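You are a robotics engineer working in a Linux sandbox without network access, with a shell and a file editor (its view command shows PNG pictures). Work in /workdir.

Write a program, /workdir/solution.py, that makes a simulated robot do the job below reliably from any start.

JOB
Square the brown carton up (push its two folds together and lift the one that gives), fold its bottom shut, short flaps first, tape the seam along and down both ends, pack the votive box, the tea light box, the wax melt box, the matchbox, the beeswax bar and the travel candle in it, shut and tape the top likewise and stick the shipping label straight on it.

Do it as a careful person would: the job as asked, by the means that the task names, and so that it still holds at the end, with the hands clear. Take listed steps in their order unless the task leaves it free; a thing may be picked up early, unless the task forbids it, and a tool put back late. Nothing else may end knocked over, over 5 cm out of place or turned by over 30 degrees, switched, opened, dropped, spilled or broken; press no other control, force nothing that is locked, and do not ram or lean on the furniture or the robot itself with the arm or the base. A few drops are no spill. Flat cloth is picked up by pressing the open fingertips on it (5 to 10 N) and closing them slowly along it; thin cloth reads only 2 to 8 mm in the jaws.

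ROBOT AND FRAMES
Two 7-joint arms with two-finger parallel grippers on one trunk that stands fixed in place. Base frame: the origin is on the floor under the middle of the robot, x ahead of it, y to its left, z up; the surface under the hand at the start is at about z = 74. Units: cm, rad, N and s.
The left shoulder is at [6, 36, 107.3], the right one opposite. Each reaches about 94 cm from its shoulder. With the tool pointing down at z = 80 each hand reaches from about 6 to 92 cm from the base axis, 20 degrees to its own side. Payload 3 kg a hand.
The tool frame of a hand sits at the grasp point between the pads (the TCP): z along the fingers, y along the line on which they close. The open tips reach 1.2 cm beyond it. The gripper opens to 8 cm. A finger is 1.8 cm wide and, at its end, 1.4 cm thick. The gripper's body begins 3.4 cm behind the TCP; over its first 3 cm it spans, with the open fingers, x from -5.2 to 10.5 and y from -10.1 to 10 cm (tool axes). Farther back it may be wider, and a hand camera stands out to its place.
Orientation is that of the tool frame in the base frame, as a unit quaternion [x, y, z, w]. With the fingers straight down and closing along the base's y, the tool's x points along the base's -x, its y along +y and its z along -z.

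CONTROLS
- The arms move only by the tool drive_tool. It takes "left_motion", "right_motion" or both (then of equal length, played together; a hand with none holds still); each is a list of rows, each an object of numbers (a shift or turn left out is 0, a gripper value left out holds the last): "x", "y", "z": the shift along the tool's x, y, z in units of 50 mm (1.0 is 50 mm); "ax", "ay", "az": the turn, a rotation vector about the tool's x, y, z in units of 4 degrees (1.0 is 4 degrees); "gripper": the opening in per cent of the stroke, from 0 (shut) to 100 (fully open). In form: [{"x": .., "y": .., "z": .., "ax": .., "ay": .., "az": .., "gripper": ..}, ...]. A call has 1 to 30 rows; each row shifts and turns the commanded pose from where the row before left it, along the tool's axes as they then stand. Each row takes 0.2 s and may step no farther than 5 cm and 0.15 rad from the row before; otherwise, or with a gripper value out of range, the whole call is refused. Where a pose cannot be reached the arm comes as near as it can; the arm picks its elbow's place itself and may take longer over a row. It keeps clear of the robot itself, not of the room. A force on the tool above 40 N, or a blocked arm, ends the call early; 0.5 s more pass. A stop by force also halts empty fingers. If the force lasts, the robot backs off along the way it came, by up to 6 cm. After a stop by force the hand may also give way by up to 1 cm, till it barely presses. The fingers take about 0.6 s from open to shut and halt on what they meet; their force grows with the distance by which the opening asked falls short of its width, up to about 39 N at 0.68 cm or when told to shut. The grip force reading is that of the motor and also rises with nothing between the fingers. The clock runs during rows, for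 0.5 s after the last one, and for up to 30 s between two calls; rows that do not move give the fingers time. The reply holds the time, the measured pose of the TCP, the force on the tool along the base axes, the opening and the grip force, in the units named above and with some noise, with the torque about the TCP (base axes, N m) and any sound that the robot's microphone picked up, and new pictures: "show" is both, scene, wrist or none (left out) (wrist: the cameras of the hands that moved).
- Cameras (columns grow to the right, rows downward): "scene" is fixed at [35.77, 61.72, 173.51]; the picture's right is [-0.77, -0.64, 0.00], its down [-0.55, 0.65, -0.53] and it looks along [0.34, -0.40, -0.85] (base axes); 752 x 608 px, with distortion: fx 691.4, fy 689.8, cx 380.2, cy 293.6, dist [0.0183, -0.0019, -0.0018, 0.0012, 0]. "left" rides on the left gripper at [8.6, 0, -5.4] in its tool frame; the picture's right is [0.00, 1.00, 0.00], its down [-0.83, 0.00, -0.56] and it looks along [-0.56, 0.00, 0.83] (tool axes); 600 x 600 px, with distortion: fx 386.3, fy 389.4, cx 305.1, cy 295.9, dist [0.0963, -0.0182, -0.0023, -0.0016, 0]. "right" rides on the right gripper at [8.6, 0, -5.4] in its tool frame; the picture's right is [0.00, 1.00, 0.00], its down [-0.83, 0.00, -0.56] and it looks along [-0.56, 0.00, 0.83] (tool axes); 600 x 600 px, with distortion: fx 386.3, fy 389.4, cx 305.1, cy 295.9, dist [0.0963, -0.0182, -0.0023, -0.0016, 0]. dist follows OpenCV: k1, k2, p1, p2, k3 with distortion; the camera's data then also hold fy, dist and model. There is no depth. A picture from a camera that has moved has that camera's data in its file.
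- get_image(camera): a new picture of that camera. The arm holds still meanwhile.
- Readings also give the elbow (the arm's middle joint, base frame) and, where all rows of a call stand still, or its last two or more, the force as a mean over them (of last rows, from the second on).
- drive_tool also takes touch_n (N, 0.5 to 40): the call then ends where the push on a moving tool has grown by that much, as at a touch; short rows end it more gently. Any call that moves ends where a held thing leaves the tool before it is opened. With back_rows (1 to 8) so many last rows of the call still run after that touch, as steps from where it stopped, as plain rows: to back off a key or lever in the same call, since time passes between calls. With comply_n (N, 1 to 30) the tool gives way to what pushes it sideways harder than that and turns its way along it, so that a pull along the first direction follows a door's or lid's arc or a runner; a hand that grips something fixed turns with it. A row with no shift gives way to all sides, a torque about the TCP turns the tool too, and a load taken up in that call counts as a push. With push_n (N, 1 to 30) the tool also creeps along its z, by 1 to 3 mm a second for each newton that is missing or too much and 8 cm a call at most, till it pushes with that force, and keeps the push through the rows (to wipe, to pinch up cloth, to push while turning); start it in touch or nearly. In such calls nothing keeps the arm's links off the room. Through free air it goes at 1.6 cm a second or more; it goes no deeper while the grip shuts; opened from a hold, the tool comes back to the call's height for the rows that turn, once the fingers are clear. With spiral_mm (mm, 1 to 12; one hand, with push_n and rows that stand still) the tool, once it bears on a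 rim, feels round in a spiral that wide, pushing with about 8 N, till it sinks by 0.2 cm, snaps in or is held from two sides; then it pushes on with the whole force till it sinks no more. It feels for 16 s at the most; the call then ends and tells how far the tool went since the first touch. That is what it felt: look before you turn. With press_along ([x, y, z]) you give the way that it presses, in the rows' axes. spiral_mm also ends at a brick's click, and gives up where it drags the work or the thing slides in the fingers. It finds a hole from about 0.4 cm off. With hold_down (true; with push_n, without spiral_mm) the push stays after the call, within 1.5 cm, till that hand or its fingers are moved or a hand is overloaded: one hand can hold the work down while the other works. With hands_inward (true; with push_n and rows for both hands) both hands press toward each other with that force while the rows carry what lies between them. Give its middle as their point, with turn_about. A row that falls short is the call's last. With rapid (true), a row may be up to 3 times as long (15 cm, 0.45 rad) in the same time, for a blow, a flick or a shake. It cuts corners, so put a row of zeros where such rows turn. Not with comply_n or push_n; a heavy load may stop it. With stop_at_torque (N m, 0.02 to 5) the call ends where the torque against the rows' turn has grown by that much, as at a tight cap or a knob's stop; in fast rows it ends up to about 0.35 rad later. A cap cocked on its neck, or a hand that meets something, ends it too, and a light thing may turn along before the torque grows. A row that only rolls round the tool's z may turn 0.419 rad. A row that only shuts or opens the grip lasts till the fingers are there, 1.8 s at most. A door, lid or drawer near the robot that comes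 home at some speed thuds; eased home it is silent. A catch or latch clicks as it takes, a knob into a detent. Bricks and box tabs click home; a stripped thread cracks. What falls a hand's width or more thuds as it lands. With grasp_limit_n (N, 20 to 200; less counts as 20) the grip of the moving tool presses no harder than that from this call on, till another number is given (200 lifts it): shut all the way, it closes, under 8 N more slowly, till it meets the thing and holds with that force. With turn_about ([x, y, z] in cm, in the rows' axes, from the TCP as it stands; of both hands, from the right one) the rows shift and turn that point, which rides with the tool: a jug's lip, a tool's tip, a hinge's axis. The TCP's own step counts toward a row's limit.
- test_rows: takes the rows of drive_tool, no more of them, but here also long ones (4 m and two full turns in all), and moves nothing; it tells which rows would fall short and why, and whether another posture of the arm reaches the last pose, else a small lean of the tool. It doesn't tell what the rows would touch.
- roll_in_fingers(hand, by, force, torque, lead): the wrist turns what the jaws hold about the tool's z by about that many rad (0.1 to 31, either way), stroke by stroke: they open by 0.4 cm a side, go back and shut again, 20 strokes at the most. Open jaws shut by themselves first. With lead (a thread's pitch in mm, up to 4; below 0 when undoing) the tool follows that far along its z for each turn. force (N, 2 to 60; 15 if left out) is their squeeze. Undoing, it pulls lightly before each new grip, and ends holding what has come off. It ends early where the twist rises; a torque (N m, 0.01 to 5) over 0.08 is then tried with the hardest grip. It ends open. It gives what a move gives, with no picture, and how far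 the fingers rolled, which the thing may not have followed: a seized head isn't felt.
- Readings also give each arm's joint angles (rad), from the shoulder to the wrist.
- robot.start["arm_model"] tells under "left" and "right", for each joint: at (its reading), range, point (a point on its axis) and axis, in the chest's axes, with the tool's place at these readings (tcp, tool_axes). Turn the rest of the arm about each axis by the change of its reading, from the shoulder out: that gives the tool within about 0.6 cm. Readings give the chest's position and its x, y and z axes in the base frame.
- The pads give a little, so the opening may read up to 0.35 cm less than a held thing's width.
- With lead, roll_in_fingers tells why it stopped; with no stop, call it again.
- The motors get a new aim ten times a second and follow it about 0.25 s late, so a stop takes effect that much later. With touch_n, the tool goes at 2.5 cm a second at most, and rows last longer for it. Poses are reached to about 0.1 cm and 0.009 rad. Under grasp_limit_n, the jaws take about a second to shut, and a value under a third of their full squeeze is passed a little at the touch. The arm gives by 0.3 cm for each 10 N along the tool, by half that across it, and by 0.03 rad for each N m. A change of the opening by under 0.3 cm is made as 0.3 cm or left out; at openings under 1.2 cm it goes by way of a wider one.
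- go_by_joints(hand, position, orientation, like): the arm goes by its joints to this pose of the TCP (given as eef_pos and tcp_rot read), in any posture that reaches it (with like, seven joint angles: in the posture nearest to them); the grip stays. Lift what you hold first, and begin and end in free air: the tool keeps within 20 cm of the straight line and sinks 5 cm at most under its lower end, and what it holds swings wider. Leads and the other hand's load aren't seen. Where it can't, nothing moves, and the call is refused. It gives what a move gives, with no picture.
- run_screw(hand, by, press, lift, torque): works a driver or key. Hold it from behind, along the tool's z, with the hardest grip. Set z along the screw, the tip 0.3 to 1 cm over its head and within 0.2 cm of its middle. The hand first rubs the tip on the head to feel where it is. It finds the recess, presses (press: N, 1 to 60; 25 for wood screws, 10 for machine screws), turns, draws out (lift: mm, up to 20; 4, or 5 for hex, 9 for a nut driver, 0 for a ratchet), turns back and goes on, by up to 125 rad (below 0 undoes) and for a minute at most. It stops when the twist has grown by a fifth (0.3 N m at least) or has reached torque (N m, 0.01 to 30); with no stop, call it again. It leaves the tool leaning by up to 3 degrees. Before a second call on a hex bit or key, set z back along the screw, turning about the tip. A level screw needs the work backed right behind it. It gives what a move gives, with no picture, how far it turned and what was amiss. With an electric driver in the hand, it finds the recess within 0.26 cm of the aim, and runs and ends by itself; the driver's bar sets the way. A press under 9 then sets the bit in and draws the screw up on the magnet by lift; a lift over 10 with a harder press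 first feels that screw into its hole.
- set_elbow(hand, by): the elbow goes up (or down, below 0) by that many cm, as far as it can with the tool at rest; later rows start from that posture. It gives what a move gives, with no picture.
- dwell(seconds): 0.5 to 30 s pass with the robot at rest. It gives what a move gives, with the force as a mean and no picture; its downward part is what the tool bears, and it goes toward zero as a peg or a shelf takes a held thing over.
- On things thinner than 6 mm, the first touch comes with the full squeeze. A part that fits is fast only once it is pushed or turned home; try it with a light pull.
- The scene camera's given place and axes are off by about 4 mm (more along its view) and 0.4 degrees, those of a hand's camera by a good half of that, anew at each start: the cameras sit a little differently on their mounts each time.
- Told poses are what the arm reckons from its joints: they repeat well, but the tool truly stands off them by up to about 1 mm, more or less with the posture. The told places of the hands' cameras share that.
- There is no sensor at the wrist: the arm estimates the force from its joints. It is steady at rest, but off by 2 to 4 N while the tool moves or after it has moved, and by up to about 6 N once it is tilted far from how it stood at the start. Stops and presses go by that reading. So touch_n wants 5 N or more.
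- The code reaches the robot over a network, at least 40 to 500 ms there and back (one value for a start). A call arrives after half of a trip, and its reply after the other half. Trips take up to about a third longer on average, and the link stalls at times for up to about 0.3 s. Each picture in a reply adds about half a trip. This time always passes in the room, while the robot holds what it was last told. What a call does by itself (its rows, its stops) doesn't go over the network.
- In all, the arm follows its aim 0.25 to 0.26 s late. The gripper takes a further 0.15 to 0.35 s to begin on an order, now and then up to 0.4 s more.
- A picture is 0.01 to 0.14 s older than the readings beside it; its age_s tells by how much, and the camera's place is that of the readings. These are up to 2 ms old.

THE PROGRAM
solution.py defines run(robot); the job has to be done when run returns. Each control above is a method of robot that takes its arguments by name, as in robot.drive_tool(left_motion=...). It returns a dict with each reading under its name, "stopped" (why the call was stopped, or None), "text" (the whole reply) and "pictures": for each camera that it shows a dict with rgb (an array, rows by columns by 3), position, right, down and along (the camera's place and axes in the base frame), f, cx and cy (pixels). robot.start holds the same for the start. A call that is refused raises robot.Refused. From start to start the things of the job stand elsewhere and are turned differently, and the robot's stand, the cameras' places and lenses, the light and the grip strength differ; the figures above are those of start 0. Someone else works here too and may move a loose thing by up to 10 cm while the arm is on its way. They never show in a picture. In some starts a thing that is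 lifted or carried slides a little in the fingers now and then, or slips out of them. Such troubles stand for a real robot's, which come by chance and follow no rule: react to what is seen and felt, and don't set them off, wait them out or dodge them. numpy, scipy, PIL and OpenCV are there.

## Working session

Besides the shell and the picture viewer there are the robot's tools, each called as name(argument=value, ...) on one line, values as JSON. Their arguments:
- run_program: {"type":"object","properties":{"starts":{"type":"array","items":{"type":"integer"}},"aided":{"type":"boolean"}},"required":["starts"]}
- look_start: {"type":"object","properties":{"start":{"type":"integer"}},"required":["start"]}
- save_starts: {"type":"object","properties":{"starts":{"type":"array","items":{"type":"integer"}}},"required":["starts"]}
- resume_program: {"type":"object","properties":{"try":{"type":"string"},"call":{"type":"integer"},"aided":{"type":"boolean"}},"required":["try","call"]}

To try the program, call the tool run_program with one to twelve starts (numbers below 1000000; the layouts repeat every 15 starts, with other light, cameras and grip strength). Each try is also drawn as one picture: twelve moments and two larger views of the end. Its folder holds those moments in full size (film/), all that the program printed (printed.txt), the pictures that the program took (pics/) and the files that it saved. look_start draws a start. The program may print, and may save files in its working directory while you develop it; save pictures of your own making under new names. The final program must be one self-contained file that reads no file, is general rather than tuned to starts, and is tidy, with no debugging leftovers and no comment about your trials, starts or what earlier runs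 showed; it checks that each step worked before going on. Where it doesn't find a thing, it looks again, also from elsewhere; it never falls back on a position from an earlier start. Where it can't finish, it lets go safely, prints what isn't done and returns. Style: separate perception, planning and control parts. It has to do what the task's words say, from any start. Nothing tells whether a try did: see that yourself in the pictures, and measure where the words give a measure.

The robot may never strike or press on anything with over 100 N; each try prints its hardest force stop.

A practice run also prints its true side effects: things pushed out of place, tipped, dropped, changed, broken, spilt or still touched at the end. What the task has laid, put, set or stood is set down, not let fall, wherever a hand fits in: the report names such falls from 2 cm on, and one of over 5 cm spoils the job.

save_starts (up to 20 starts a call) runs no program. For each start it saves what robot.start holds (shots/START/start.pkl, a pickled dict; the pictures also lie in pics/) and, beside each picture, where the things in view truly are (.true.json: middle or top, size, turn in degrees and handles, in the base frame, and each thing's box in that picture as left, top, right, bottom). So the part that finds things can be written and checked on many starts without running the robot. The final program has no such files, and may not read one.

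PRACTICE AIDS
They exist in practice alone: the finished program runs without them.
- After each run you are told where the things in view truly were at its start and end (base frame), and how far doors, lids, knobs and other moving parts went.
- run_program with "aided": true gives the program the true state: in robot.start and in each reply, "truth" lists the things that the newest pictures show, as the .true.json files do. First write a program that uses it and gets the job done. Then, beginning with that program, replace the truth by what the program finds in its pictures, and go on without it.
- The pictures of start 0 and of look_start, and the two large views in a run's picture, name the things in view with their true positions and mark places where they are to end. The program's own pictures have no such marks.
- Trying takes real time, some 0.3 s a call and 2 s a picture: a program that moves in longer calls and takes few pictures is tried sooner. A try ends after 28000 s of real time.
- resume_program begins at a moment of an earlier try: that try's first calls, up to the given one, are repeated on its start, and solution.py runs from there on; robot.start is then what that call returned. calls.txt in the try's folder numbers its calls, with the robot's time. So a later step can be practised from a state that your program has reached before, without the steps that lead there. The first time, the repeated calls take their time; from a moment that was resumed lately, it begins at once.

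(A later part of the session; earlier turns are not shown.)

```bash
cd /workdir; cat dev/c_plan.py
```

```text
from a_core import *  #D


# ======================================================================================================================
# Planning: reach, clearance, and the poses of the hands in each step
# ======================================================================================================================

PARK = {LEFT: Pose([44, 46, 110], DOWN, 8), RIGHT: Pose([44, -36, 110], DOWN, 8)}


def spare_reach(hand, pose):
    """How much farther the arm could stretch at this pose."""
    along = pose.R[:, 2]
    wrist = pose.p - 21.0 * along - SHOULDER[hand]
    return 71.2 - math.hypot(np.linalg.norm(np.cross(wrist, along)) - 8.8, wrist @ along)


def forearm_end(hand, pose):
    along, wrist = pose.R[:, 2], pose.at(0, 0, -21)
    return wrist + 8.8 * unit(np.cross(along, np.cross(SHOULDER[hand] - wrist, along)))


def wrist_bend(hand, pose):
    """About how far the fingers point up from the line of the forearm, which they can by 27."""
    line, along = forearm_end(hand, pose) - SHOULDER[hand], pose.R[:, 2]
    length = np.linalg.norm(line)
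    forearm = math.acos(min((39.3 ** 2 + length ** 2 - 32.7 ** 2) / (2 * 39.3 * length), 1)) - math.asin(line[2] / length)
    return 12 + math.degrees(forearm - math.atan2(-along[2], along[:2] @ unit(line[:2])))


def lean(R):
    """Split a tool frame into the swing of its fingers from straight down (a rotation vector) and the camera's heading."""
    axis = np.cross(-Z, R[:, 2])
    swing = axis * math.atan2(np.linalg.norm(axis), -R[2, 2]) / max(np.linalg.norm(axis), 1e-9)
    return swing, bearing(Rotation.from_rotvec(-swing).apply(R[:, 0]))


def wrist_roll(hand, pose):
    """About how far the last joint stands from the middle of its range, which ends at 164 either way."""
    return wrap(lean(pose.R)[1] - bearing(pose.p - SHOULDER[hand]) - 135 * SIDE[hand])


def plain_posture(hand, pose):
    """Rough joint angles for the pose with the elbow up."""
    turn, roll = bearing(pose.p - SHOULDER[hand]), wrist_roll(hand, pose)
    return [-SIDE[hand] * turn, 0, 0, 126, 0, 57, SIDE[hand] * roll - 45]


def swing_over(hand, start, goal):
    """Waypoints from one pose to another that turn the hand the way its last joint allows."""
    (swing0, camera0), (swing1, _) = lean(start.R), lean(goal.R)
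    turn = (wrist_roll(hand, goal) + bearing(goal.p - SHOULDER[hand])
            - wrist_roll(hand, start) - bearing(start.p - SHOULDER[hand]))
    count = int(max(abs(turn), math.degrees(np.linalg.norm(swing1 - swing0))) / 22.4) + 1
    return [Pose(start.p + (goal.p - start.p) * share,
                 Rotation.from_rotvec(swing0 + (swing1 - swing0) * share).as_matrix() @ tool_axes(-Z, heading(camera0 + turn * share)),
                 goal.jaw) for share in np.arange(1, count + 1) / count]


def carrying_way(start, goal, load, level):
    """The left hand's way from over one pose to over another, high enough that it and its load stay above a level."""
    points = np.vstack([load, *(box(*corners) for corners in hand_boxes(8))])
    way = [pose.shifted((level - pose.carry(points)[:, 2].min()) * Z) for pose in (start, *swing_over(LEFT, start, goal))]
    return [pose.shifted(max(0, 1 - spare_reach(LEFT, pose)) * unit((SHOULDER[LEFT] - pose.p) * [1, 1, 0])) for pose in way[:-1]] + way[-1:]


def eye_pose(eye, target):
    """The open hand with its camera at `eye` and the target a little off the picture's middle, clear of the fingers."""
    sight = unit(np.subtract(target, eye))
    ahead = heading(bearing(sight))
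    return Pose.placing([8.6, 0, -5.4], eye, rot(np.cross(Z, ahead), 24) @ tool_axes(sight, -ahead), 8)


def gap(points, others):
    return float(cKDTree(points).query(others)[0].min(initial=99))


def hand_gap(pose, jaw, points):
    """The least distance from the hand's parts to any of the points."""
    boxes, local = hand_boxes(jaw), pose.local(points)
    local = local[np.linalg.norm(local, axis=1) < 20]
    beyond = np.maximum(boxes[:, :1] - local, local - boxes[:, 1:])
    return float((np.linalg.norm(np.maximum(beyond, 0), axis=2) + np.minimum(beyond.max(axis=2), 0)).min(initial=99))


def wrist_gap(hand, pose, points):
    """The least distance from the wrist and the forearm to any of the points."""
    wrist, inner = pose.at(0, 0, -21), forearm_end(hand, pose)
    back = unit(SHOULDER[hand] - inner)
    return min(float(np.linalg.norm(points - centre, axis=1).min(initial=99)) - radius
               for centre, radius in ((pose.at(0, 0, -14), 5), (wrist, 6), (inner, 7.5), (inner + 10 * back, 6), (inner + 20 * back, 5)))


def fold_fingers(carton, lane):
    """Both shut hands outside the folds of the nearly flat carton, `lane` along the tube from its middle."""
    axis, across, low = carton.axis, carton.across, TABLE + TIP + 0.1
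    left, right = carton.hinge + lane * axis + (LONG + 1.7) * across, carton.fold(carton.skew) + lane * axis - 1.7 * across
    return {LEFT: Pose([*left[:2], low], tool_axes(-Z, across), 0),
            RIGHT: Pose([*right[:2], max(low + 0.05, right[2] - 0.4)], tool_axes(-Z, -across), 0)}


def plan_lane(carton, obstacles):
    """Where along the folds the fingers have most room: (merit, room, lane)."""
    choices = []
    for lane in np.arange(-3, 3.1, 1.0):
        room = min(min(hand_gap(pose, 0, obstacles), spare_reach(hand, pose), 1.2) for hand, pose in fold_fingers(carton, lane).items())
        choices.append((room - abs(lane) / 15, room, lane))
    return max(choices)


def plan_drag(carton, obstacles):
    """The shift of the flat carton that leaves room for the fingers at both folds."""
    tree, body, choices = cKDTree(obstacles), cloud(carton.parts()), []
    present = tree.query(body)[0].min()
    for by in (left * Y - back * X for back in range(0, 13, 2) for left in range(-4, 5)):
        if carton.hinge[0] + by[0] > 60 or not by[0]:
            free = min(tree.query(body + share * by, distance_upper_bound=2)[0].min() for share in (0.5, 1))
            choices.append((plan_lane(carton.shifted(by), obstacles)[0] + min(free - min(present, 1), 0) - np.linalg.norm(by) / 40, by))
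    return max(choices, key=lambda choice: choice[0])[1]


def brace_pose(carton):
    """The left fingers against the left fold, the hand leaning away from the wall that rises there."""
    corner = carton.hinge + (LONG - 0.4 + 0.5 * ramp(carton.skew, 45, 85)) * carton.across + 0.7 * Z
    return Pose.placing([-0.9, 0, TIP], corner, rot(carton.axis, -28) @ tool_axes(-Z, carton.across), 0)


def hook_pose(carton, skew, sink=0.0):
    """The right hand over the raised fold: one fingertip on the back wall, the other outside the right wall."""
    across, tilt, half = carton.across, 20, 2.0
    fingers, closing = sin(tilt) * across - cos(tilt) * Z, cos(tilt) * across + sin(tilt) * Z
    inner, outer, fold = TIP * fingers + half * closing, TIP * fingers - half * closing, carton.fold(skew)
    height = fold[2] + CARD - sink - inner[2]
    drop = fold[2] - (height + outer[2])
    by_tip = (drop * cos(skew) - CARD) / sin(skew)
    by_pad = (drop + CARD / 2) * sin(tilt) / cos(tilt) - CARD * sin(skew)
    return Pose(fold * [1, 1, 0] + (min(by_tip, by_pad) - outer @ across) * across + height * Z, tool_axes(fingers, -carton.axis), 2 * half)


def brace_room(carton, lane, obstacles):
    brace = brace_pose(carton).shifted(lane * carton.axis)
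    return min(hand_gap(brace.shifted(out * carton.across), 0, obstacles) for out in (0, 2))


def plan_creasing_lane(carton, obstacles):
    """Where along the tube the one hand has room to brace it, and the other can reach over."""
    def merit(lane):
        reach = spare_reach(RIGHT, hook_pose(carton, 137).shifted(lane * carton.axis))
        return min(brace_room(carton, lane, obstacles), 0.8) + min(reach, 0.8) - abs(lane) / 10

    return max((-3, -2, -1, 0, 1, 2, 3), key=merit)


def plan_opening_shift(carton, lane, obstacles):
    """Where to slide the half-open carton, so that the right arm can take its fold all the way over."""
    choices = []
    for back in range(0, 11):
        for right in range(2, 15):
            by = -back * X - right * carton.across
            moved = carton.shifted(by, 35)
            room = min(gap(cloud(moved.parts() + moved.shifted(0, 137).parts()), obstacles), brace_room(moved, lane, obstacles))
            reach = spare_reach(RIGHT, hook_pose(moved, 137))
            if moved.hinge[0] > 60 or not back:
                choices.append((3 * min(room, 1.5) + min(reach, 4) - abs(moved.middle[0] - 67) / 8 - abs(moved.hinge[1] + 5) / 10, by))
    return max(choices, key=lambda choice: choice[0])[1]


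def gun_grasp(gun, grip=GUN_GRASP):
    return Pose(gun.at(*ROLLER), gun.R) * grip


def gun_frame(roller, travel, slope):
    """The gun with its roller at a point, the handle leading and `slope` degrees above level."""
    u, v = -cos(slope) * travel - sin(slope) * Z, -sin(slope) * travel + cos(slope) * Z
    return Pose(roller, np.column_stack([u, v, np.cross(u, v)]))


def held_gun(hand, grip):
    return [(hand * grip.inverse()).carry(part - ROLLER) for part in GUN_PARTS]


def carried_low(hand, grip, clearance):
    """The hand at the height where the gun in it clears the table by that much, and its body the feeder."""
    gun, body = np.vstack(held_gun(hand, grip)), hand.carry(box(*hand_boxes(0)[0]))
    return hand.shifted(max(TABLE + clearance - gun[:, 2].min(), LABEL_LEVEL + min(clearance, 2) - body[:, 2].min()) * Z)


def gun_turn(flat, raised, grip, clearance):
    """Low waypoints over the gun's place that turn the hand from `flat` to the orientation `raised`, with no swing to the right."""
    def right_end(hand):
        return np.vstack(held_gun(hand, grip))[:, 1].min()

    way, drawn_in = [], (flat.p[0] - 73) * X
    for share in np.linspace(0, 1, 10):
        camera = unit(flat.R[:, 0] + share * (raised[:, 0] - flat.R[:, 0]))
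        fingers = flat.R[:, 2] + min(1.5 * share, 1) * (raised[:, 2] - flat.R[:, 2])
        hand = Pose(flat.p - min(2 * share, 1) * drawn_in, tool_axes(fingers - camera * (camera @ fingers), camera))
        way.append(carried_low(hand.shifted(max(right_end(flat) - right_end(hand), 0) * Y), grip, clearance))
    return way


def beside(top, hand):
    """The hand moved sideways till the gun in it is clear of the carton's right wall."""
    return hand.shifted(min(-15 - top.local(hand.p)[1], 0) * top.R[:, 1])


def plan_slide(gun, place, obstacles):
    """The gun's poses on the best way over the table to its place, from a search over where its roll is and how it is turned."""
    home, spacing = np.array([22, 14, 25]), np.array([1.5, 1.5, 8.0])
    goal = np.r_[place.at(*GUN_HUB)[:2], place.yaw]
    nodes = goal + (np.moveaxis(np.indices((34, 50, 51)), 0, -1) - home) * spacing
    spots, outline = nodes[:, :, 0, :2], np.unique(np.round((cloud(GUN_PARTS) - GUN_HUB)[:, :2] / 1.5), axis=0) * 1.5
    tree = cKDTree(np.unique(np.round(obstacles[obstacles[:, 2] < GUN_LEVEL + 3, :2]), axis=0))
    rubbing = [1.5 - np.minimum(tree.query(spots[:, :, None] + outline @ rot(Z, -yaw)[:2, :2], distance_upper_bound=1.5)[0], 1.5)
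               for yaw in nodes[0, 0, :, 2]]
    astray = np.maximum(TABLE_EDGE + 6 - spots[..., 0], np.linalg.norm(spots - SHOULDER[RIGHT][:2], axis=2) - 80)
    cost = 3 * np.stack([part.sum(axis=2) for part in rubbing], axis=2) + 10 * np.maximum(astray, 0)[..., None]
    moves = np.moveaxis(np.indices((3, 3, 3)), 0, -1) - 1
    lengths, remaining = np.linalg.norm(moves, axis=3), np.full(cost.shape, 1e9)
    remaining[tuple(home)] = 0
    for _ in range(100):
        remaining = np.minimum(remaining, grey_erosion(remaining, structure=-lengths, mode="nearest") + cost)
    off = np.r_[gun.at(*GUN_HUB)[:2] - goal[:2], wrap(gun.yaw - place.yaw)]
    node, poses = np.clip(home + np.round(off / spacing).astype(int), 0, np.subtract(cost.shape, 1)), [gun]
    while remaining[tuple(node)] > 0 and len(poses) < 100:
        around = np.clip(node + moves.reshape(-1, 3), 0, np.subtract(cost.shape, 1))
        node = around[np.argmin(remaining[tuple(around.T)] + 0.99 * lengths.ravel())]
        x, y, yaw = nodes[tuple(node)]
        poses.append(Pose.placing(GUN_HUB, [x, y, GUN_LEVEL + GUN_HUB[2]], rot(Z, yaw)))
    return poses


def sliding_way(poses, obstacles):
    """The way of the open fingertips on the gun's roll, through as many of its poses as there is room for."""
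    best = []
    for tilt in (0, 10, -10):
        for turn in range(0, 360, 15):
            touch = Pose.placing([0, 0, TIP], GUN_HUB, rot(Z, turn) @ rot(Y, tilt) @ DOWN, 6)
            way = itertools.takewhile(lambda hand: judge_grip(hand, obstacles, RIGHT) > 0, (gun * touch for gun in poses))
            best = max(best, list(way), key=len)
    return best


def plan_station(gun, obstacles):
    """Where the carton is to stand: within reach of both arms, clear of the goods and of the hand that takes the gun."""
    def merit(spot):
        walls, flared = (cloud(StandingCarton(True, *spot, 0, 90, 0, flap, 0, flap).parts()) for flap in (0, -100))
        reach = spare_reach(RIGHT, gun_frame([spot[0] + LONG / 2 + 4, spot[1], TABLE + 5], -X, 87) * GUN_GRASP)
        return (min(gap(walls, obstacles), hand_gap(gun_grasp(gun), 6, walls), 4) + min(gap(flared, obstacles), 5) / 3
                + min(reach, 1.5) - abs(spot[0] - 63) / 4 - abs(spot[1] - 9) / 8)

    return Pose.level(*max(((x, y) for x in (61, 62, 63) for y in range(4, 15)), key=merit), TABLE, 0)


def on_flap(crease, inward, R, angle, reach):
    """The pose whose shut fingertips touch the outer face of a flap, `reach` from its crease."""
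    along, normal = cos(angle) * Z + sin(angle) * inward, sin(angle) * Z - cos(angle) * inward
    bulge = np.abs(normal @ R[:, :2]) @ [0.9, 1.4]
    return Pose.placing([0, 0, TIP], crease + reach * along + (CARD + bulge) * normal, R, 0)


# The goods go into two stacks in the lane that the short flaps leave free, in this order. For each: its place across
# the carton, its height over the floor, the lean of the hand, and how far off the good's middle the hand grips.
SLOTS = {TEA: (-0.8, 0.0, 25, 2.0), VOTIVE: (3.7, 0.0, 28, 0.0), CANDLE: (-4.4, 3.4, -5, 0.0),
         WAX: (3.1, 4.2, 18, 0.0), MATCHES: (-4.0, 7.1, 0, 0.0), BEESWAX: (3.3, 7.0, 10, 0.0)}


def slot_pose(carton, name):
    return carton.floor * Pose.level(0, *SLOTS[name][:2], 90)


def grip_on(name, tilt, offset=0.0, turn=0.0, roll=0.0):
    """The hand in the frame of a good, opened a little wider: leaning back from its camera by `tilt`, sideways by `roll`."""
    length, width, height = SIZE[name]
    skew = 0 if name == CANDLE else wrap(turn, 90)
    jaw = ((width if abs(wrap(turn, 180)) < 45 else length) + 1.8 * abs(sin(skew))) / cos(skew) + 2.0 + 2 * abs(sin(roll))
    level = max(height - (0.3 if name == TEA and offset > 0 else 0.7), TIP * cos(tilt) + 0.9 * abs(sin(tilt)) + (jaw / 2 + 1.4) * abs(sin(roll)) + 0.25)
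    return Pose([*(offset * heading(turn - skew))[:2], level], rot(Z, turn) @ rot(X, roll) @ rot(Y, -tilt) @ tool_axes(-Z, X), jaw)


def judge_grip(pose, obstacles, hand=LEFT):
    """Above zero where the hand can take this grip; the larger, the more room it has."""
    reach = spare_reach(hand, pose) - 0.6
    limits = min(max(reach, reach / 2), (156 - abs(wrist_roll(hand, pose))) / 20, 9.2 - pose.jaw, 1.0)
    if limits < -0.6:
        return limits
    lowest = pose.carry(np.vstack([box(*corners) for corners in hand_boxes(0)[:3]]))[:, 2].min()
    return min(limits, (28 - wrist_bend(hand, pose)) / 5, lowest - TABLE - 0.3, wrist_gap(hand, pose, obstacles) - 1,
               *(hand_gap(pose.backed(back), min(pose.jaw, 8), obstacles) - 0.3 for back in (0, 2.5, 5, 8)))


def packing_grip(name, good, obstacles):
    """The grip that takes the good just as it is to be set in the carton, with its merit."""
    grips = [grip_on(name, *SLOTS[name][2:], turn) for turn in range(0, 360, {CANDLE: 15, VOTIVE: 90}.get(name, 180))]
    merit, _, best = max((judge_grip(good * grip, obstacles), -abs(wrist_roll(LEFT, good * grip) + 30), k) for k, grip in enumerate(grips))
    return merit, grips[best]


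def fetching_grip(name, good, obstacles):
    """The plainest grip that takes the good at all, with its merit."""
    choices, best = [], (-999, -9, None)
    for turn in range(0, 360, 15 if name == CANDLE else 90):
        end = -0.8 if name == CANDLE else 1.1 - SIZE[name][0 if turn % 180 == 0 else 1] / 2
        for skew in [0] if name == CANDLE else [0, -12, 12, -24, 24]:
            shapes = [(tilt, offset, roll, 0) for tilt in (0, -10, -20, -27, 10, 20, 30, 40, 50) for offset in (0, end / 2, end) for roll in (0, -6, 6, -12, 12)]
            shapes += [(tilt, end - beyond, 0, beyond) for tilt in (40, 45, 50) for beyond in (0.4, 0.8, 1.2, 1.6)]
            choices += [(abs(tilt) / 60 + abs(skew) / 20 + abs(offset) / 5 + abs(roll) / 16 + 2 * beyond ** 2, tilt, offset, turn + skew, roll)
                        for tilt, offset, roll, beyond in shapes]
    for cost, *shape in sorted(choices):
        if 1 - cost < best[0]:
            break
        grip = grip_on(name, *shape)
        merit = judge_grip(good * grip, obstacles)
        best = max(best, (min(merit, 0.3) * 8 - 2.4 + merit - cost, merit, grip), key=lambda choice: choice[0])
    return best[1:]


def goods_cloud(goods, but=None):
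    return cloud([pose.carry(good_shape(name)) for name, pose in goods.items() if name != but])


def packed_after(name, goods):
    return {other: pose for other, pose in goods.items() if list(SLOTS).index(other) > list(SLOTS).index(name)}


def awkward_goods(goods, fixed):
    """Those that cannot be taken for packing when their turn comes."""
    return [name for name in SLOTS if name in goods
            and packing_grip(name, goods[name], np.vstack([fixed, goods_cloud(packed_after(name, goods))]))[0] < 0.3]


def hidden_goods(goods, fixed):
    """Those that cannot even be fetched when their turn comes."""
    return [name for name in awkward_goods(goods, fixed)
            if fetching_grip(name, goods[name], np.vstack([fixed, goods_cloud(packed_after(name, goods))]))[0] < 0.6]


def plan_staging(name, goods, grip, fixed, table_end):
    """A free place on the table where a good can be set down from this grip and be taken up again for packing."""
    obstacles = np.vstack([fixed, goods_cloud(goods, name)])
    left_by_then = np.vstack([fixed, goods_cloud(packed_after(name, goods))])
    tree, roll = cKDTree(obstacles[:, :2]), wrist_roll(LEFT, goods[name] * grip)
    clearance = {(x, y): tree.query((x, y))[0] for x in np.arange(58, 82, 1.5) for y in np.arange(min(table_end - 6, 68), 26, -1.5)}
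    spots = sorted((spot for spot in clearance if clearance[spot] > SIZE[name][1] / 2 + 1.2),
                   key=lambda spot: abs(spot[0] - 66) / 12 + abs(spot[1] - 48) / 20 - min(clearance[spot], 8))
    allowed = set(awkward_goods(goods, fixed)) - {name}

    def free_places(room, count):
        for spot in spots[:count]:
            places = [Pose.level(*spot, TABLE, goods[name].yaw + turn) for turn in range(0, 360, 20)]
            for place in sorted(places, key=lambda place: abs(wrist_roll(LEFT, place * grip) - roll)):
                if tree.query(goods_cloud({name: place})[:, :2])[0].min() > 1.2 and judge_grip(place * grip, obstacles) > min(room, 9.1 - grip.jaw):
                    yield place

    for room, count, hindered in ((0.6, 40, allowed), (0.1, 150, allowed), (0.1, 300, set(goods))):
        for place in free_places(room, count):
            if packing_grip(name, place, left_by_then)[0] > room + 0.3 and set(awkward_goods({**goods, name: place}, fixed)) <= hindered:
                return place
    return next(free_places(0.3, 300), None) if name in hidden_goods(goods, fixed) else None


def plan_fetch(awkward, goods, present, reserved, table_end):
    """Which good to move, by which grip and where to: an awkward one, or else a neighbour that is in its way."""
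    def grip_for(name, without=None):
        return fetching_grip(name, goods[name], np.vstack([present, goods_cloud({n: goods[n] for n in goods if n != without}, name)]))

    choices = [(name, *grip_for(name)) for name in awkward]
    name, merit, _ = max(choices, key=lambda choice: choice[1])
    if merit < 0.3:
        neighbours = [n for n in goods if n not in awkward and np.linalg.norm(goods[n].p - goods[name].p) < 15]
        choices += [(n, *grip_for(n)) for n in neighbours if grip_for(name, n)[0] > merit + 0.2]
    for name, merit, grip in sorted(choices, key=lambda choice: -choice[1]):
        place = merit > -0.5 and plan_staging(name, goods, grip, np.vstack([present, reserved]), table_end)
        if place:
            return name, grip, place
    return None


# The right hand points nearly level for the label, which it can only with the forearm rolled over: elbow out, or in.
LABEL_POSTURES = [-60, 60, 55, 120, -135, 30, 0], [68, 62, -62, 120, 135, 35, -170]
LABEL_PLACE = Pose.level(0, -3.5, 0, 0)


def label_axes(forward, pitch):
    return tool_axes(cos(pitch) * forward - sin(pitch) * Z, np.cross(forward, Z))


def label_pinch(label):
    """The hand on the label's free end, which it bends up as it shuts."""
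    R = label_axes(label.R[:, 0], 40)
    return Pose(label.at(2.85 - LABEL_LENGTH / 2, 0, 0.3) - 1.85 * R[:, 2], R, 4.8)


def laying_pose(place, slope):
    """The hand that holds the label's near end up at a slope, while its far end touches its place."""
    e1, length = place.R[:, 0], 10.35 - 0.6 * ramp(slope, 35, 14) ** 2
    return Pose(place.at(LABEL_LENGTH / 2 + 0.3, 0, 0) + length * (sin(slope) * Z - cos(slope) * e1), label_axes(e1, 50 + 8 * ramp(slope, 35, 18)))
```

```bash
cd /workdir; sed -n 1,340p dev/d_control.py
```

```text
from c_plan import *  #D
from b_see import reported_pose  #D
from dbg2 import *  #D


# ======================================================================================================================
# Control: pose-level moves on top of the robot's controls, and the skills that are made of them
# ======================================================================================================================

class Arms:
    """Both hands. `aim` is the pose that each was last told, from which the next rows start."""

    def __init__(self, robot):
        self.robot, self.reply, self.sounds = robot, robot.start, []
        self.aim = {hand: self.pose(hand) for hand in HANDS}

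    def call(self, control, **arguments):
        """Call a control of the robot and note what the microphone picked up."""
        try:
            reply = getattr(self.robot, control)(**arguments)
        except self.robot.Refused as why:
            raise Stopped(f"{control} was refused: {why}") from why
        finally:  #D
            count(control)  #D
        for line in reply["text"].splitlines():
            if line.startswith("heard:"):
                self.sounds += line[len("heard:"):].replace(",", " ").split()
        return reply

    def pose(self, hand):
        return reported_pose(self.reply, hand)

    def force(self, hand):
        return np.array(self.reply[hand + "_force"], float)

    def torque(self, hand):
        return np.array(self.reply[hand + "_torque"], float)

    def jaw(self, hand):
        return self.reply[hand + "_gripper_width"]

    def grip_force(self, hand):
        return self.reply[hand + "_finger_force"]

    def heard(self):
        """The sounds since this was last asked."""
        sounds, self.sounds = self.sounds, []
        return sounds

    def picture(self, hand):
        """A new picture, together with the latest readings."""
        return {**self.reply, **self.call("get_image", camera=hand)}

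    def forget_aim(self, hand):
        self.aim[hand] = self.pose(hand)

    def _rows(self, hand, poses):
        rows, last = [], self.aim[hand]
        for pose in poses:
            shift = last.local(pose.p) / 5
            spin = Rotation.from_matrix(last.R.T @ pose.R).as_rotvec() / math.radians(4)
            row = dict(zip(("x", "y", "z", "ax", "ay", "az"), map(float, np.r_[shift, spin])))
            if pose.jaw is not None:
                row["gripper"] = float(np.clip(pose.jaw * 12.5, 0, 100))
            rows.append(row)
            last = pose
        return rows

    def _fill(self, ways, step, turn):
        """Subdivide the hands' waypoints alike, so that no row is longer than asked."""
        filled, last = {hand: [] for hand in ways}, dict(self.aim)
        for k in range(max(map(len, ways.values()))):
            goal = {hand: way[min(k, len(way) - 1)] for hand, way in ways.items()}
            rows = max(math.ceil(max(np.linalg.norm(goal[h].p - last[h].p) / step,
                                     turn_between(last[h].R, goal[h].R) / turn, 1) - 1e-6) for h in ways)
            for hand in ways:
                filled[hand] += [between(last[hand], goal[hand], (i + 1) / rows) for i in range(rows)]
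            last = goal
        return filled

    def follow(self, ways, step=4.0, turn=7.5, **options):
        """Drive each hand through its waypoints; gives why that ended early, or None."""
        ways = self._fill(ways, step, turn)
        for first in range(0, max(map(len, ways.values())), 30):
            part = {hand: way[first:first + 30] for hand, way in ways.items()}
            self.reply = self.call("drive_tool", **{h + "_motion": self._rows(h, w) for h, w in part.items()}, **options)
            why = self.reply["stopped"] or next((line for line in self.reply["text"].splitlines() if "out of reach" in line), None)
            for hand, way in part.items():
                self.aim[hand] = self.pose(hand) if why or "push_n" in options else way[-1].opened(None)
            if why:
                note(self, why)  #D
                return why
        return None

    def drive(self, ways, **options):
        """As follow, where an early end is a failure."""
        why = self.follow(ways, **options)
        if why:
            raise Stopped(why)

    def move(self, hand, *poses, **options):
        self.drive({hand: list(poses)}, **options)

    def shift(self, hand, by, **options):
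        self.move(hand, self.aim[hand].shifted(by), **options)

    def press(self, hand, poses, force, toward, **options):
        """Follow the poses while pushing in a base-frame direction."""
        along = [float(v) for v in self.aim[hand].R.T @ unit(toward)]
        self.move(hand, *poses, push_n=force, press_along=along, **options)

    def travel(self, ways, **options):
        """A move through free air that ends exactly at its goals."""
        self.drive(ways, **options)
        for hand in ways:
            self.forget_aim(hand)
        off = {hand: way[-1:] for hand, way in ways.items() if way[-1].apart(self.aim[hand]) > 0.2}
        if off:
            self.drive(off)
        for hand, way in ways.items():
            if way[-1].apart(self.pose(hand)) > 1:
                self.forget_aim(hand)
                raise Stopped(f"the {hand} hand does not reach {np.round(way[-1].p)}")

    def swing(self, ways, **options):
        """As travel, with the wrists turning toward the first waypoints the way that they can."""
        self.travel({hand: swing_over(hand, self.aim[hand], way[0]) + way[1:] for hand, way in ways.items()}, **options)

    def reaches(self, hand, poses):
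        """Whether the arm could go through these poses from its present posture."""
        return "fall short" not in self.call("test_rows", **{hand + "_motion": self._rows(hand, poses)})["text"]

    def _go_by_joints(self, hand, pose, posture):
        try:
            self.reply = self.call("go_by_joints", hand=hand, position=pose.p.tolist(),
                                   orientation=Rotation.from_matrix(pose.R).as_quat().tolist(), like=np.radians(posture).tolist())
        except Stopped as why:
            note(self, why)  #D
            return self.swing({hand: [pose]})
        self.forget_aim(hand)
        if self.reply["stopped"]:
            raise Stopped(self.reply["stopped"])

    def jump(self, hand, pose, posture=None):
        """Take the empty hand through high, free air to a pose, and the arm to a posture: a plain one if none is given.

        A twisted arm swings wide as it unwinds, so it does that on its own side.
        """
        if posture is None and np.degrees(np.abs(self.reply[hand + "_joint angles"]))[[2, 4]].max() > 75:
            say("~", end="")  #D
            self.follow({hand: [Pose(PARK[hand].p, self.aim[hand].R)]})
            self._go_by_joints(hand, PARK[hand], plain_posture(hand, PARK[hand]))
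        self._go_by_joints(hand, pose, posture or plain_posture(hand, pose))
        if pose.jaw is not None and abs(self.jaw(hand) - pose.jaw) > 0.5:
            self.set_jaw(hand, pose.jaw)

    def set_jaw(self, hand, width, **options):
        self.follow({hand: [self.aim[hand].opened(width)]}, **options)

    def rise(self, height, hands=HANDS):
        """Lift the hands that are below that height, and draw them in a little if they are stretched out."""
        ways = {}
        for hand in hands:
            if self.aim[hand].p[2] < height - 1:
                goal = self.aim[hand].at_height(height)
                ways[hand] = [goal.shifted(max(0, 3 - spare_reach(hand, goal)) * unit(SHOULDER[hand] - goal.p))]
        why = ways and self.follow(ways)
        if why and self.reply["stopped"]:
            raise Stopped(why)


def drag_flat_carton(arms, carton, by):
    """Slide the flat carton under the open fingertips of the left hand."""
    pose = Pose(carton.middle * [1, 1, 0] + (TABLE + 1.3 + TIP) * Z, tool_axes(-Z, -carton.axis), 8)
    arms.swing({LEFT: [pose.shifted(15 * Z), pose.shifted(0.5 * Z)]})
    arms.press(LEFT, [arms.aim[LEFT]] * 8, 14, -Z)
    arms.press(LEFT, [arms.aim[LEFT].shifted(by)], 14, -Z, step=0.5)
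    arms.shift(LEFT, 3 * Z, step=1)


def open_folds(arms, carton, fingers, by):
    """Push the folds together, lift the right one, slide the carton `by`, and take its walls up to square."""
    axis, across = carton.axis, carton.across

    def raise_fold(start, end, force):
        way = [arms.aim[RIGHT].shifted(carton.fold(skew) - carton.fold(start)) for skew in sweep(start, end, 2)]
        arms.press(RIGHT, way, force, across)
        if (arms.aim[RIGHT].p - way[-1].p) @ across > 3.5:
            raise Failed("the fold slipped off the fingers")

    def at_fold(skew):
        lane = (fingers[RIGHT].p - carton.hinge) @ axis
        return Pose(carton.fold(skew) + by + lane * axis - across + (0.6 - ramp(skew, 50, 80)) * Z, fingers[RIGHT].R)

    outside = {hand: pose.shifted(0.35 * SIDE[hand] * across) for hand, pose in fingers.items()}
    arms.travel({hand: [pose.shifted(2 * Z)] for hand, pose in outside.items()})
    arms.drive({hand: [pose] for hand, pose in outside.items()}, step=0.4)
    arms.drive({LEFT: [fingers[LEFT].shifted(-0.3 * across)], RIGHT: [fingers[RIGHT].shifted(1.3 * across)]}, step=0.5)
    skew = carton.skew
    if skew < 6:
        arms.press(RIGHT, [arms.aim[RIGHT]] * 12, 29, across)
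        arms.press(RIGHT, [arms.aim[RIGHT].shifted(2 * Z)], 29, across, step=0.15)
        skew = 8.5
    raise_fold(skew, max(skew + 2, 22), 16)
    raise_fold(max(skew + 2, 22), 46, 9)
    arms.shift(LEFT, 0.3 * Z, step=0.2)
    arms.drive({hand: [arms.aim[hand].shifted(by)] for hand in HANDS}, step=1)
    upright = arms.aim[LEFT]
    arms.move(LEFT, *[upright.turned(axis, -tilt, upright.at(-0.9, 0, TIP)).shifted(max(0, 1.8 * sin(tilt) - 0.25) * Z - 1.2 * sin(tilt) * across)
                      for tilt in sweep(0, 28, 4)])
    arms.move(RIGHT, *map(at_fold, sweep(50, 92, 2)))
    arms.move(RIGHT, *map(at_fold, sweep(92, 46, 3)))
    arms.drive({LEFT: [arms.aim[LEFT].shifted(2 * across + 6 * Z)], RIGHT: [arms.aim[RIGHT].shifted(6 * Z - 3 * across)]}, step=2)


def set_creases(arms, carton, lane, confirm):
    """Take the raised fold far over to the left, so that the walls spring back to square."""
    across, brace = carton.across, brace_pose(carton).shifted(lane * carton.axis)
    carton = carton.shifted(lane * carton.axis - 0.2 * across)

    def arc(start, end, sink):
        return [hook_pose(carton, skew, sink) for skew in sweep(start, end, 2.5)]

    def pressed(start, end, force):
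        off = arms.aim[RIGHT].p - hook_pose(carton, start).p
        arms.press(RIGHT, [pose.shifted(off) for pose in arc(start, end, 0)], force, -Z)

    # The walls give at a touch, so the one fingertip first presses them down a little: then the other is sure to be under the fold.
    first = carton.skew - 9
    hook = hook_pose(carton, first, 0.4)
    arms.swing({LEFT: [brace.shifted(22 * Z + 3 * across), brace.shifted(8 * Z + 2 * across)],
                RIGHT: [hook.shifted(16 * Z - 1.5 * across), hook.shifted(10 * Z - 1.5 * across)]})
    confirm()
    arms.drive({LEFT: [brace.shifted(0.3 * Z + 1.5 * across)], RIGHT: [hook.shifted(4 * Z - 1.2 * across)]}, step=2)
    arms.move(LEFT, brace, step=0.4)
    arms.move(RIGHT, hook.shifted(-1.2 * across), hook.shifted(-0.3 * across), step=0.5)
    arms.move(RIGHT, *[hook_pose(carton, skew, 0.4 - 0.3 * ramp(skew, first, first + 15)) for skew in sweep(first, 78, 2.5)])
    arms.press(RIGHT, [arms.aim[RIGHT]] * 6, 22, -Z)
    arms.shift(LEFT, 2.0 * across + 0.3 * Z, step=0.5)
    pressed(78, 94, 22)
    summit = arms.aim[RIGHT].p[2] + SHORT * (1 - sin(94))
    arms.move(LEFT, *[arms.aim[LEFT].shifted(by) for by in (2 * across + 6 * Z, 12 * across + 14 * Z, 24 * across + 26 * Z - 6 * X)])
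    # Unbraced, the carton may slide under the push; how far the fold has sunk tells how far it has really gone over.
    for _ in range(5):
        pressed(94, 100, 22)
        sunk = summit - arms.aim[RIGHT].p[2]
        say(f"sunk{sunk:.2f}")  #D
        if sunk > 0.3:
            break
    else:
        raise Failed("the carton slides instead of folding over")
    skew = min(90 + math.degrees(math.acos(1 - sunk / SHORT)), 118)
    say(f"slid{(arms.aim[RIGHT].p - hook_pose(carton, skew).p) @ across:.1f},{(arms.aim[RIGHT].p - hook_pose(carton, skew).p)[2]:.1f}")  #D
    off = arms.aim[RIGHT].p - hook_pose(carton, skew).p
    carton, high = carton.shifted(off @ across * across), max(off[2] - 0.2, 0)
    arms.move(RIGHT, *arc(skew, 120, 0.1 - high), *arc(120, 137, -high))
    arms.move(RIGHT, *arc(137, 110, -high), *arc(110, 95, -0.2 - high))
    arms.shift(RIGHT, Z - 2 * across, step=0.4)
    arms.shift(RIGHT, 5 * Z)


def stand_up(arms, carton, station, confirm):
    """Pinch the upper bottom flap of the lying tube, let the tube hang from it, and stand it on its top flaps."""
    axis, across, e1, e2 = carton.axis, carton.across, station.R[:, 0], station.R[:, 1]
    crease = carton.fold(carton.skew) + LONG / 2 * across + CARD / 2 * Z - DEPTH / 2 * axis
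    pinch = Pose(crease - (FLAP - 1.8) * axis, tool_axes(axis, -across), 5)
    arms.swing({RIGHT: [pinch.shifted(14 * Z - 9 * axis), pinch.shifted(-6 * axis)]})
    confirm()
    arms.move(RIGHT, pinch, step=1.5)
    arms.set_jaw(RIGHT, 0)
    arms.shift(RIGHT, 16 * Z, step=2)
    crease = station.at(-SHORT / 2 * cos(carton.skew), -SHORT / 2, FLAP + DEPTH)
    stood = Pose(crease + (FLAP - 1.8) * Z - CARD / 2 * e2, tool_axes(-Z, -e1))
    hanging = stood.turned(e1, 3, crease)
    arms.move(RIGHT, Pose(arms.aim[RIGHT].p, tool_axes(-Z, -across)), hanging.shifted(7.5 * Z), step=2, turn=6)
    arms.move(RIGHT, hanging.shifted(0.1 * Z), stood, step=0.8, turn=3)
    arms.set_jaw(RIGHT, 4)
    arms.shift(RIGHT, 8 * Z)


def fold_short_flaps(arms, carton, confirm):
    """Bend both short flaps far in, so that they stay nearly shut."""
    rim, (e1, e2, _) = carton.rim, carton.rim.R.T
    first = {LEFT: carton.flaps[FAR_FLAP] - 18, RIGHT: carton.flaps[NEAR_FLAP] - 18}

    def touch(hand, angle):
        end, tilt, yaw = (1, 14 * ramp(angle, 20, 90) - 2, 35) if hand == LEFT else (-1, 38, 30)
        R = rot(e2, end * tilt) @ tool_axes(-Z, end * (cos(yaw) * e2 + sin(yaw) * e1))
        return on_flap(rim.at(end * LONG / 2, -end * 0.8, -0.4), -end * e1, R, max(angle, first[hand]), 5.4 - ramp(angle, 10, 70))

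    ready, start = {hand: touch(hand, first[hand]) for hand in HANDS}, min(first.values())
    aside = {LEFT: 18 * e2 - 3 * e1, RIGHT: -18 * e2}
    arms.swing({hand: [pose.shifted(8 * Z + aside[hand]), pose.shifted(6 * Z)] for hand, pose in ready.items()})
    confirm()
    arms.drive({hand: [pose] for hand, pose in ready.items()}, step=2)
    arms.drive({hand: [touch(hand, angle) for angle in (*sweep(start, 135, 5), *sweep(135, 55, 6))] for hand in HANDS})
    arms.drive({LEFT: [arms.aim[LEFT].shifted(12 * Z - 2 * e1)], RIGHT: [arms.aim[RIGHT].shifted(12 * Z - 12 * e1)]})


def shut_long_flaps(arms, carton, confirm):
    """Shut the long flaps and leave the left hand holding both down.

    They would jam on the corners of the short flaps, so the left hand keeps those flat till the right flap is over them.
    """
    rim, (e1, e2, _) = carton.rim, carton.rim.R.T
    left, right = carton.flaps[[LEFT_FLAP, RIGHT_FLAP]]
    hold = Pose.placing([0, 0, TIP], rim.at(0, 3.6, -0.3), rot(e1, -4) @ tool_axes(-Z, e2), 8)
    pinch = Pose(rim.at(-LONG / 2 + 0.7, -SHORT / 2 - CARD / 2, 6), tool_axes(e1, Z))

    def rolled(angle):
        return pinch.turned(e1, -angle, rim.at(0, -SHORT / 2, 0))

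    def straddle(angle, reach=4.2):
        out = -(reach if angle > 0 else FLAP) * sin(angle)
        touch = rim.at(-2, SHORT / 2 + CARD * cos(angle) + out, reach * cos(angle) + CARD * sin(angle))
        return Pose.placing([0, 0, TIP], touch - 4 * e2, rot(e2, 18) @ tool_axes(-Z, -e1), 8)

    first = rolled(right).opened(4.5)
    arms.swing({LEFT: [hold.shifted(15 * Z)], RIGHT: [first.shifted(-9 * e1 + 10 * Z - 6 * e2), first.shifted(-7 * e1 + 3 * Z)]})
    confirm()
    if max(left, right) < 22:
        arms.move(LEFT, hold.shifted(4 * Z), hold, step=1.5)
    arms.move(RIGHT, first.shifted(-5 * e1), first, step=2)
    arms.set_jaw(RIGHT, 0)
    arms.move(RIGHT, *map(rolled, sweep(right, 50, 5)))
    ready = straddle(left).shifted(1.8 * e2)
    arms.move(LEFT, hold.shifted(12 * Z), ready.shifted(8 * Z))
    arms.move(RIGHT, *map(rolled, sweep(50, 73, 5)))
    arms.move(LEFT, ready, step=2)
    arms.move(LEFT, *map(straddle, sweep(left - 5, 72, 5)))
    arms.set_jaw(RIGHT, 1.6)
    arms.shift(RIGHT, -6 * e1, step=1.5)
    arms.move(LEFT, *map(straddle, (78, 85, 90)))
    level = Pose(arms.aim[RIGHT].p - 12 * e2 + 4 * Z, pinch.R)
    arms.move(RIGHT, level, Pose(level.p + 4 * e1 - 12 * e2 + 6 * Z, rot(e2, -40) @ tool_axes(-Z, -e2)))
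    leaning = arms.aim[LEFT]
    arms.press(LEFT, [leaning.turned(e2, tilt - 18, leaning.at(0, 0, TIP)).shifted(0.9 * (abs(sin(tilt)) - sin(18)) * Z)
                      for tilt in sweep(18, -29, 4)], 12, -Z)
    arms.press(LEFT, [arms.aim[LEFT]] * 8, 25, -Z, hold_down=True)
```

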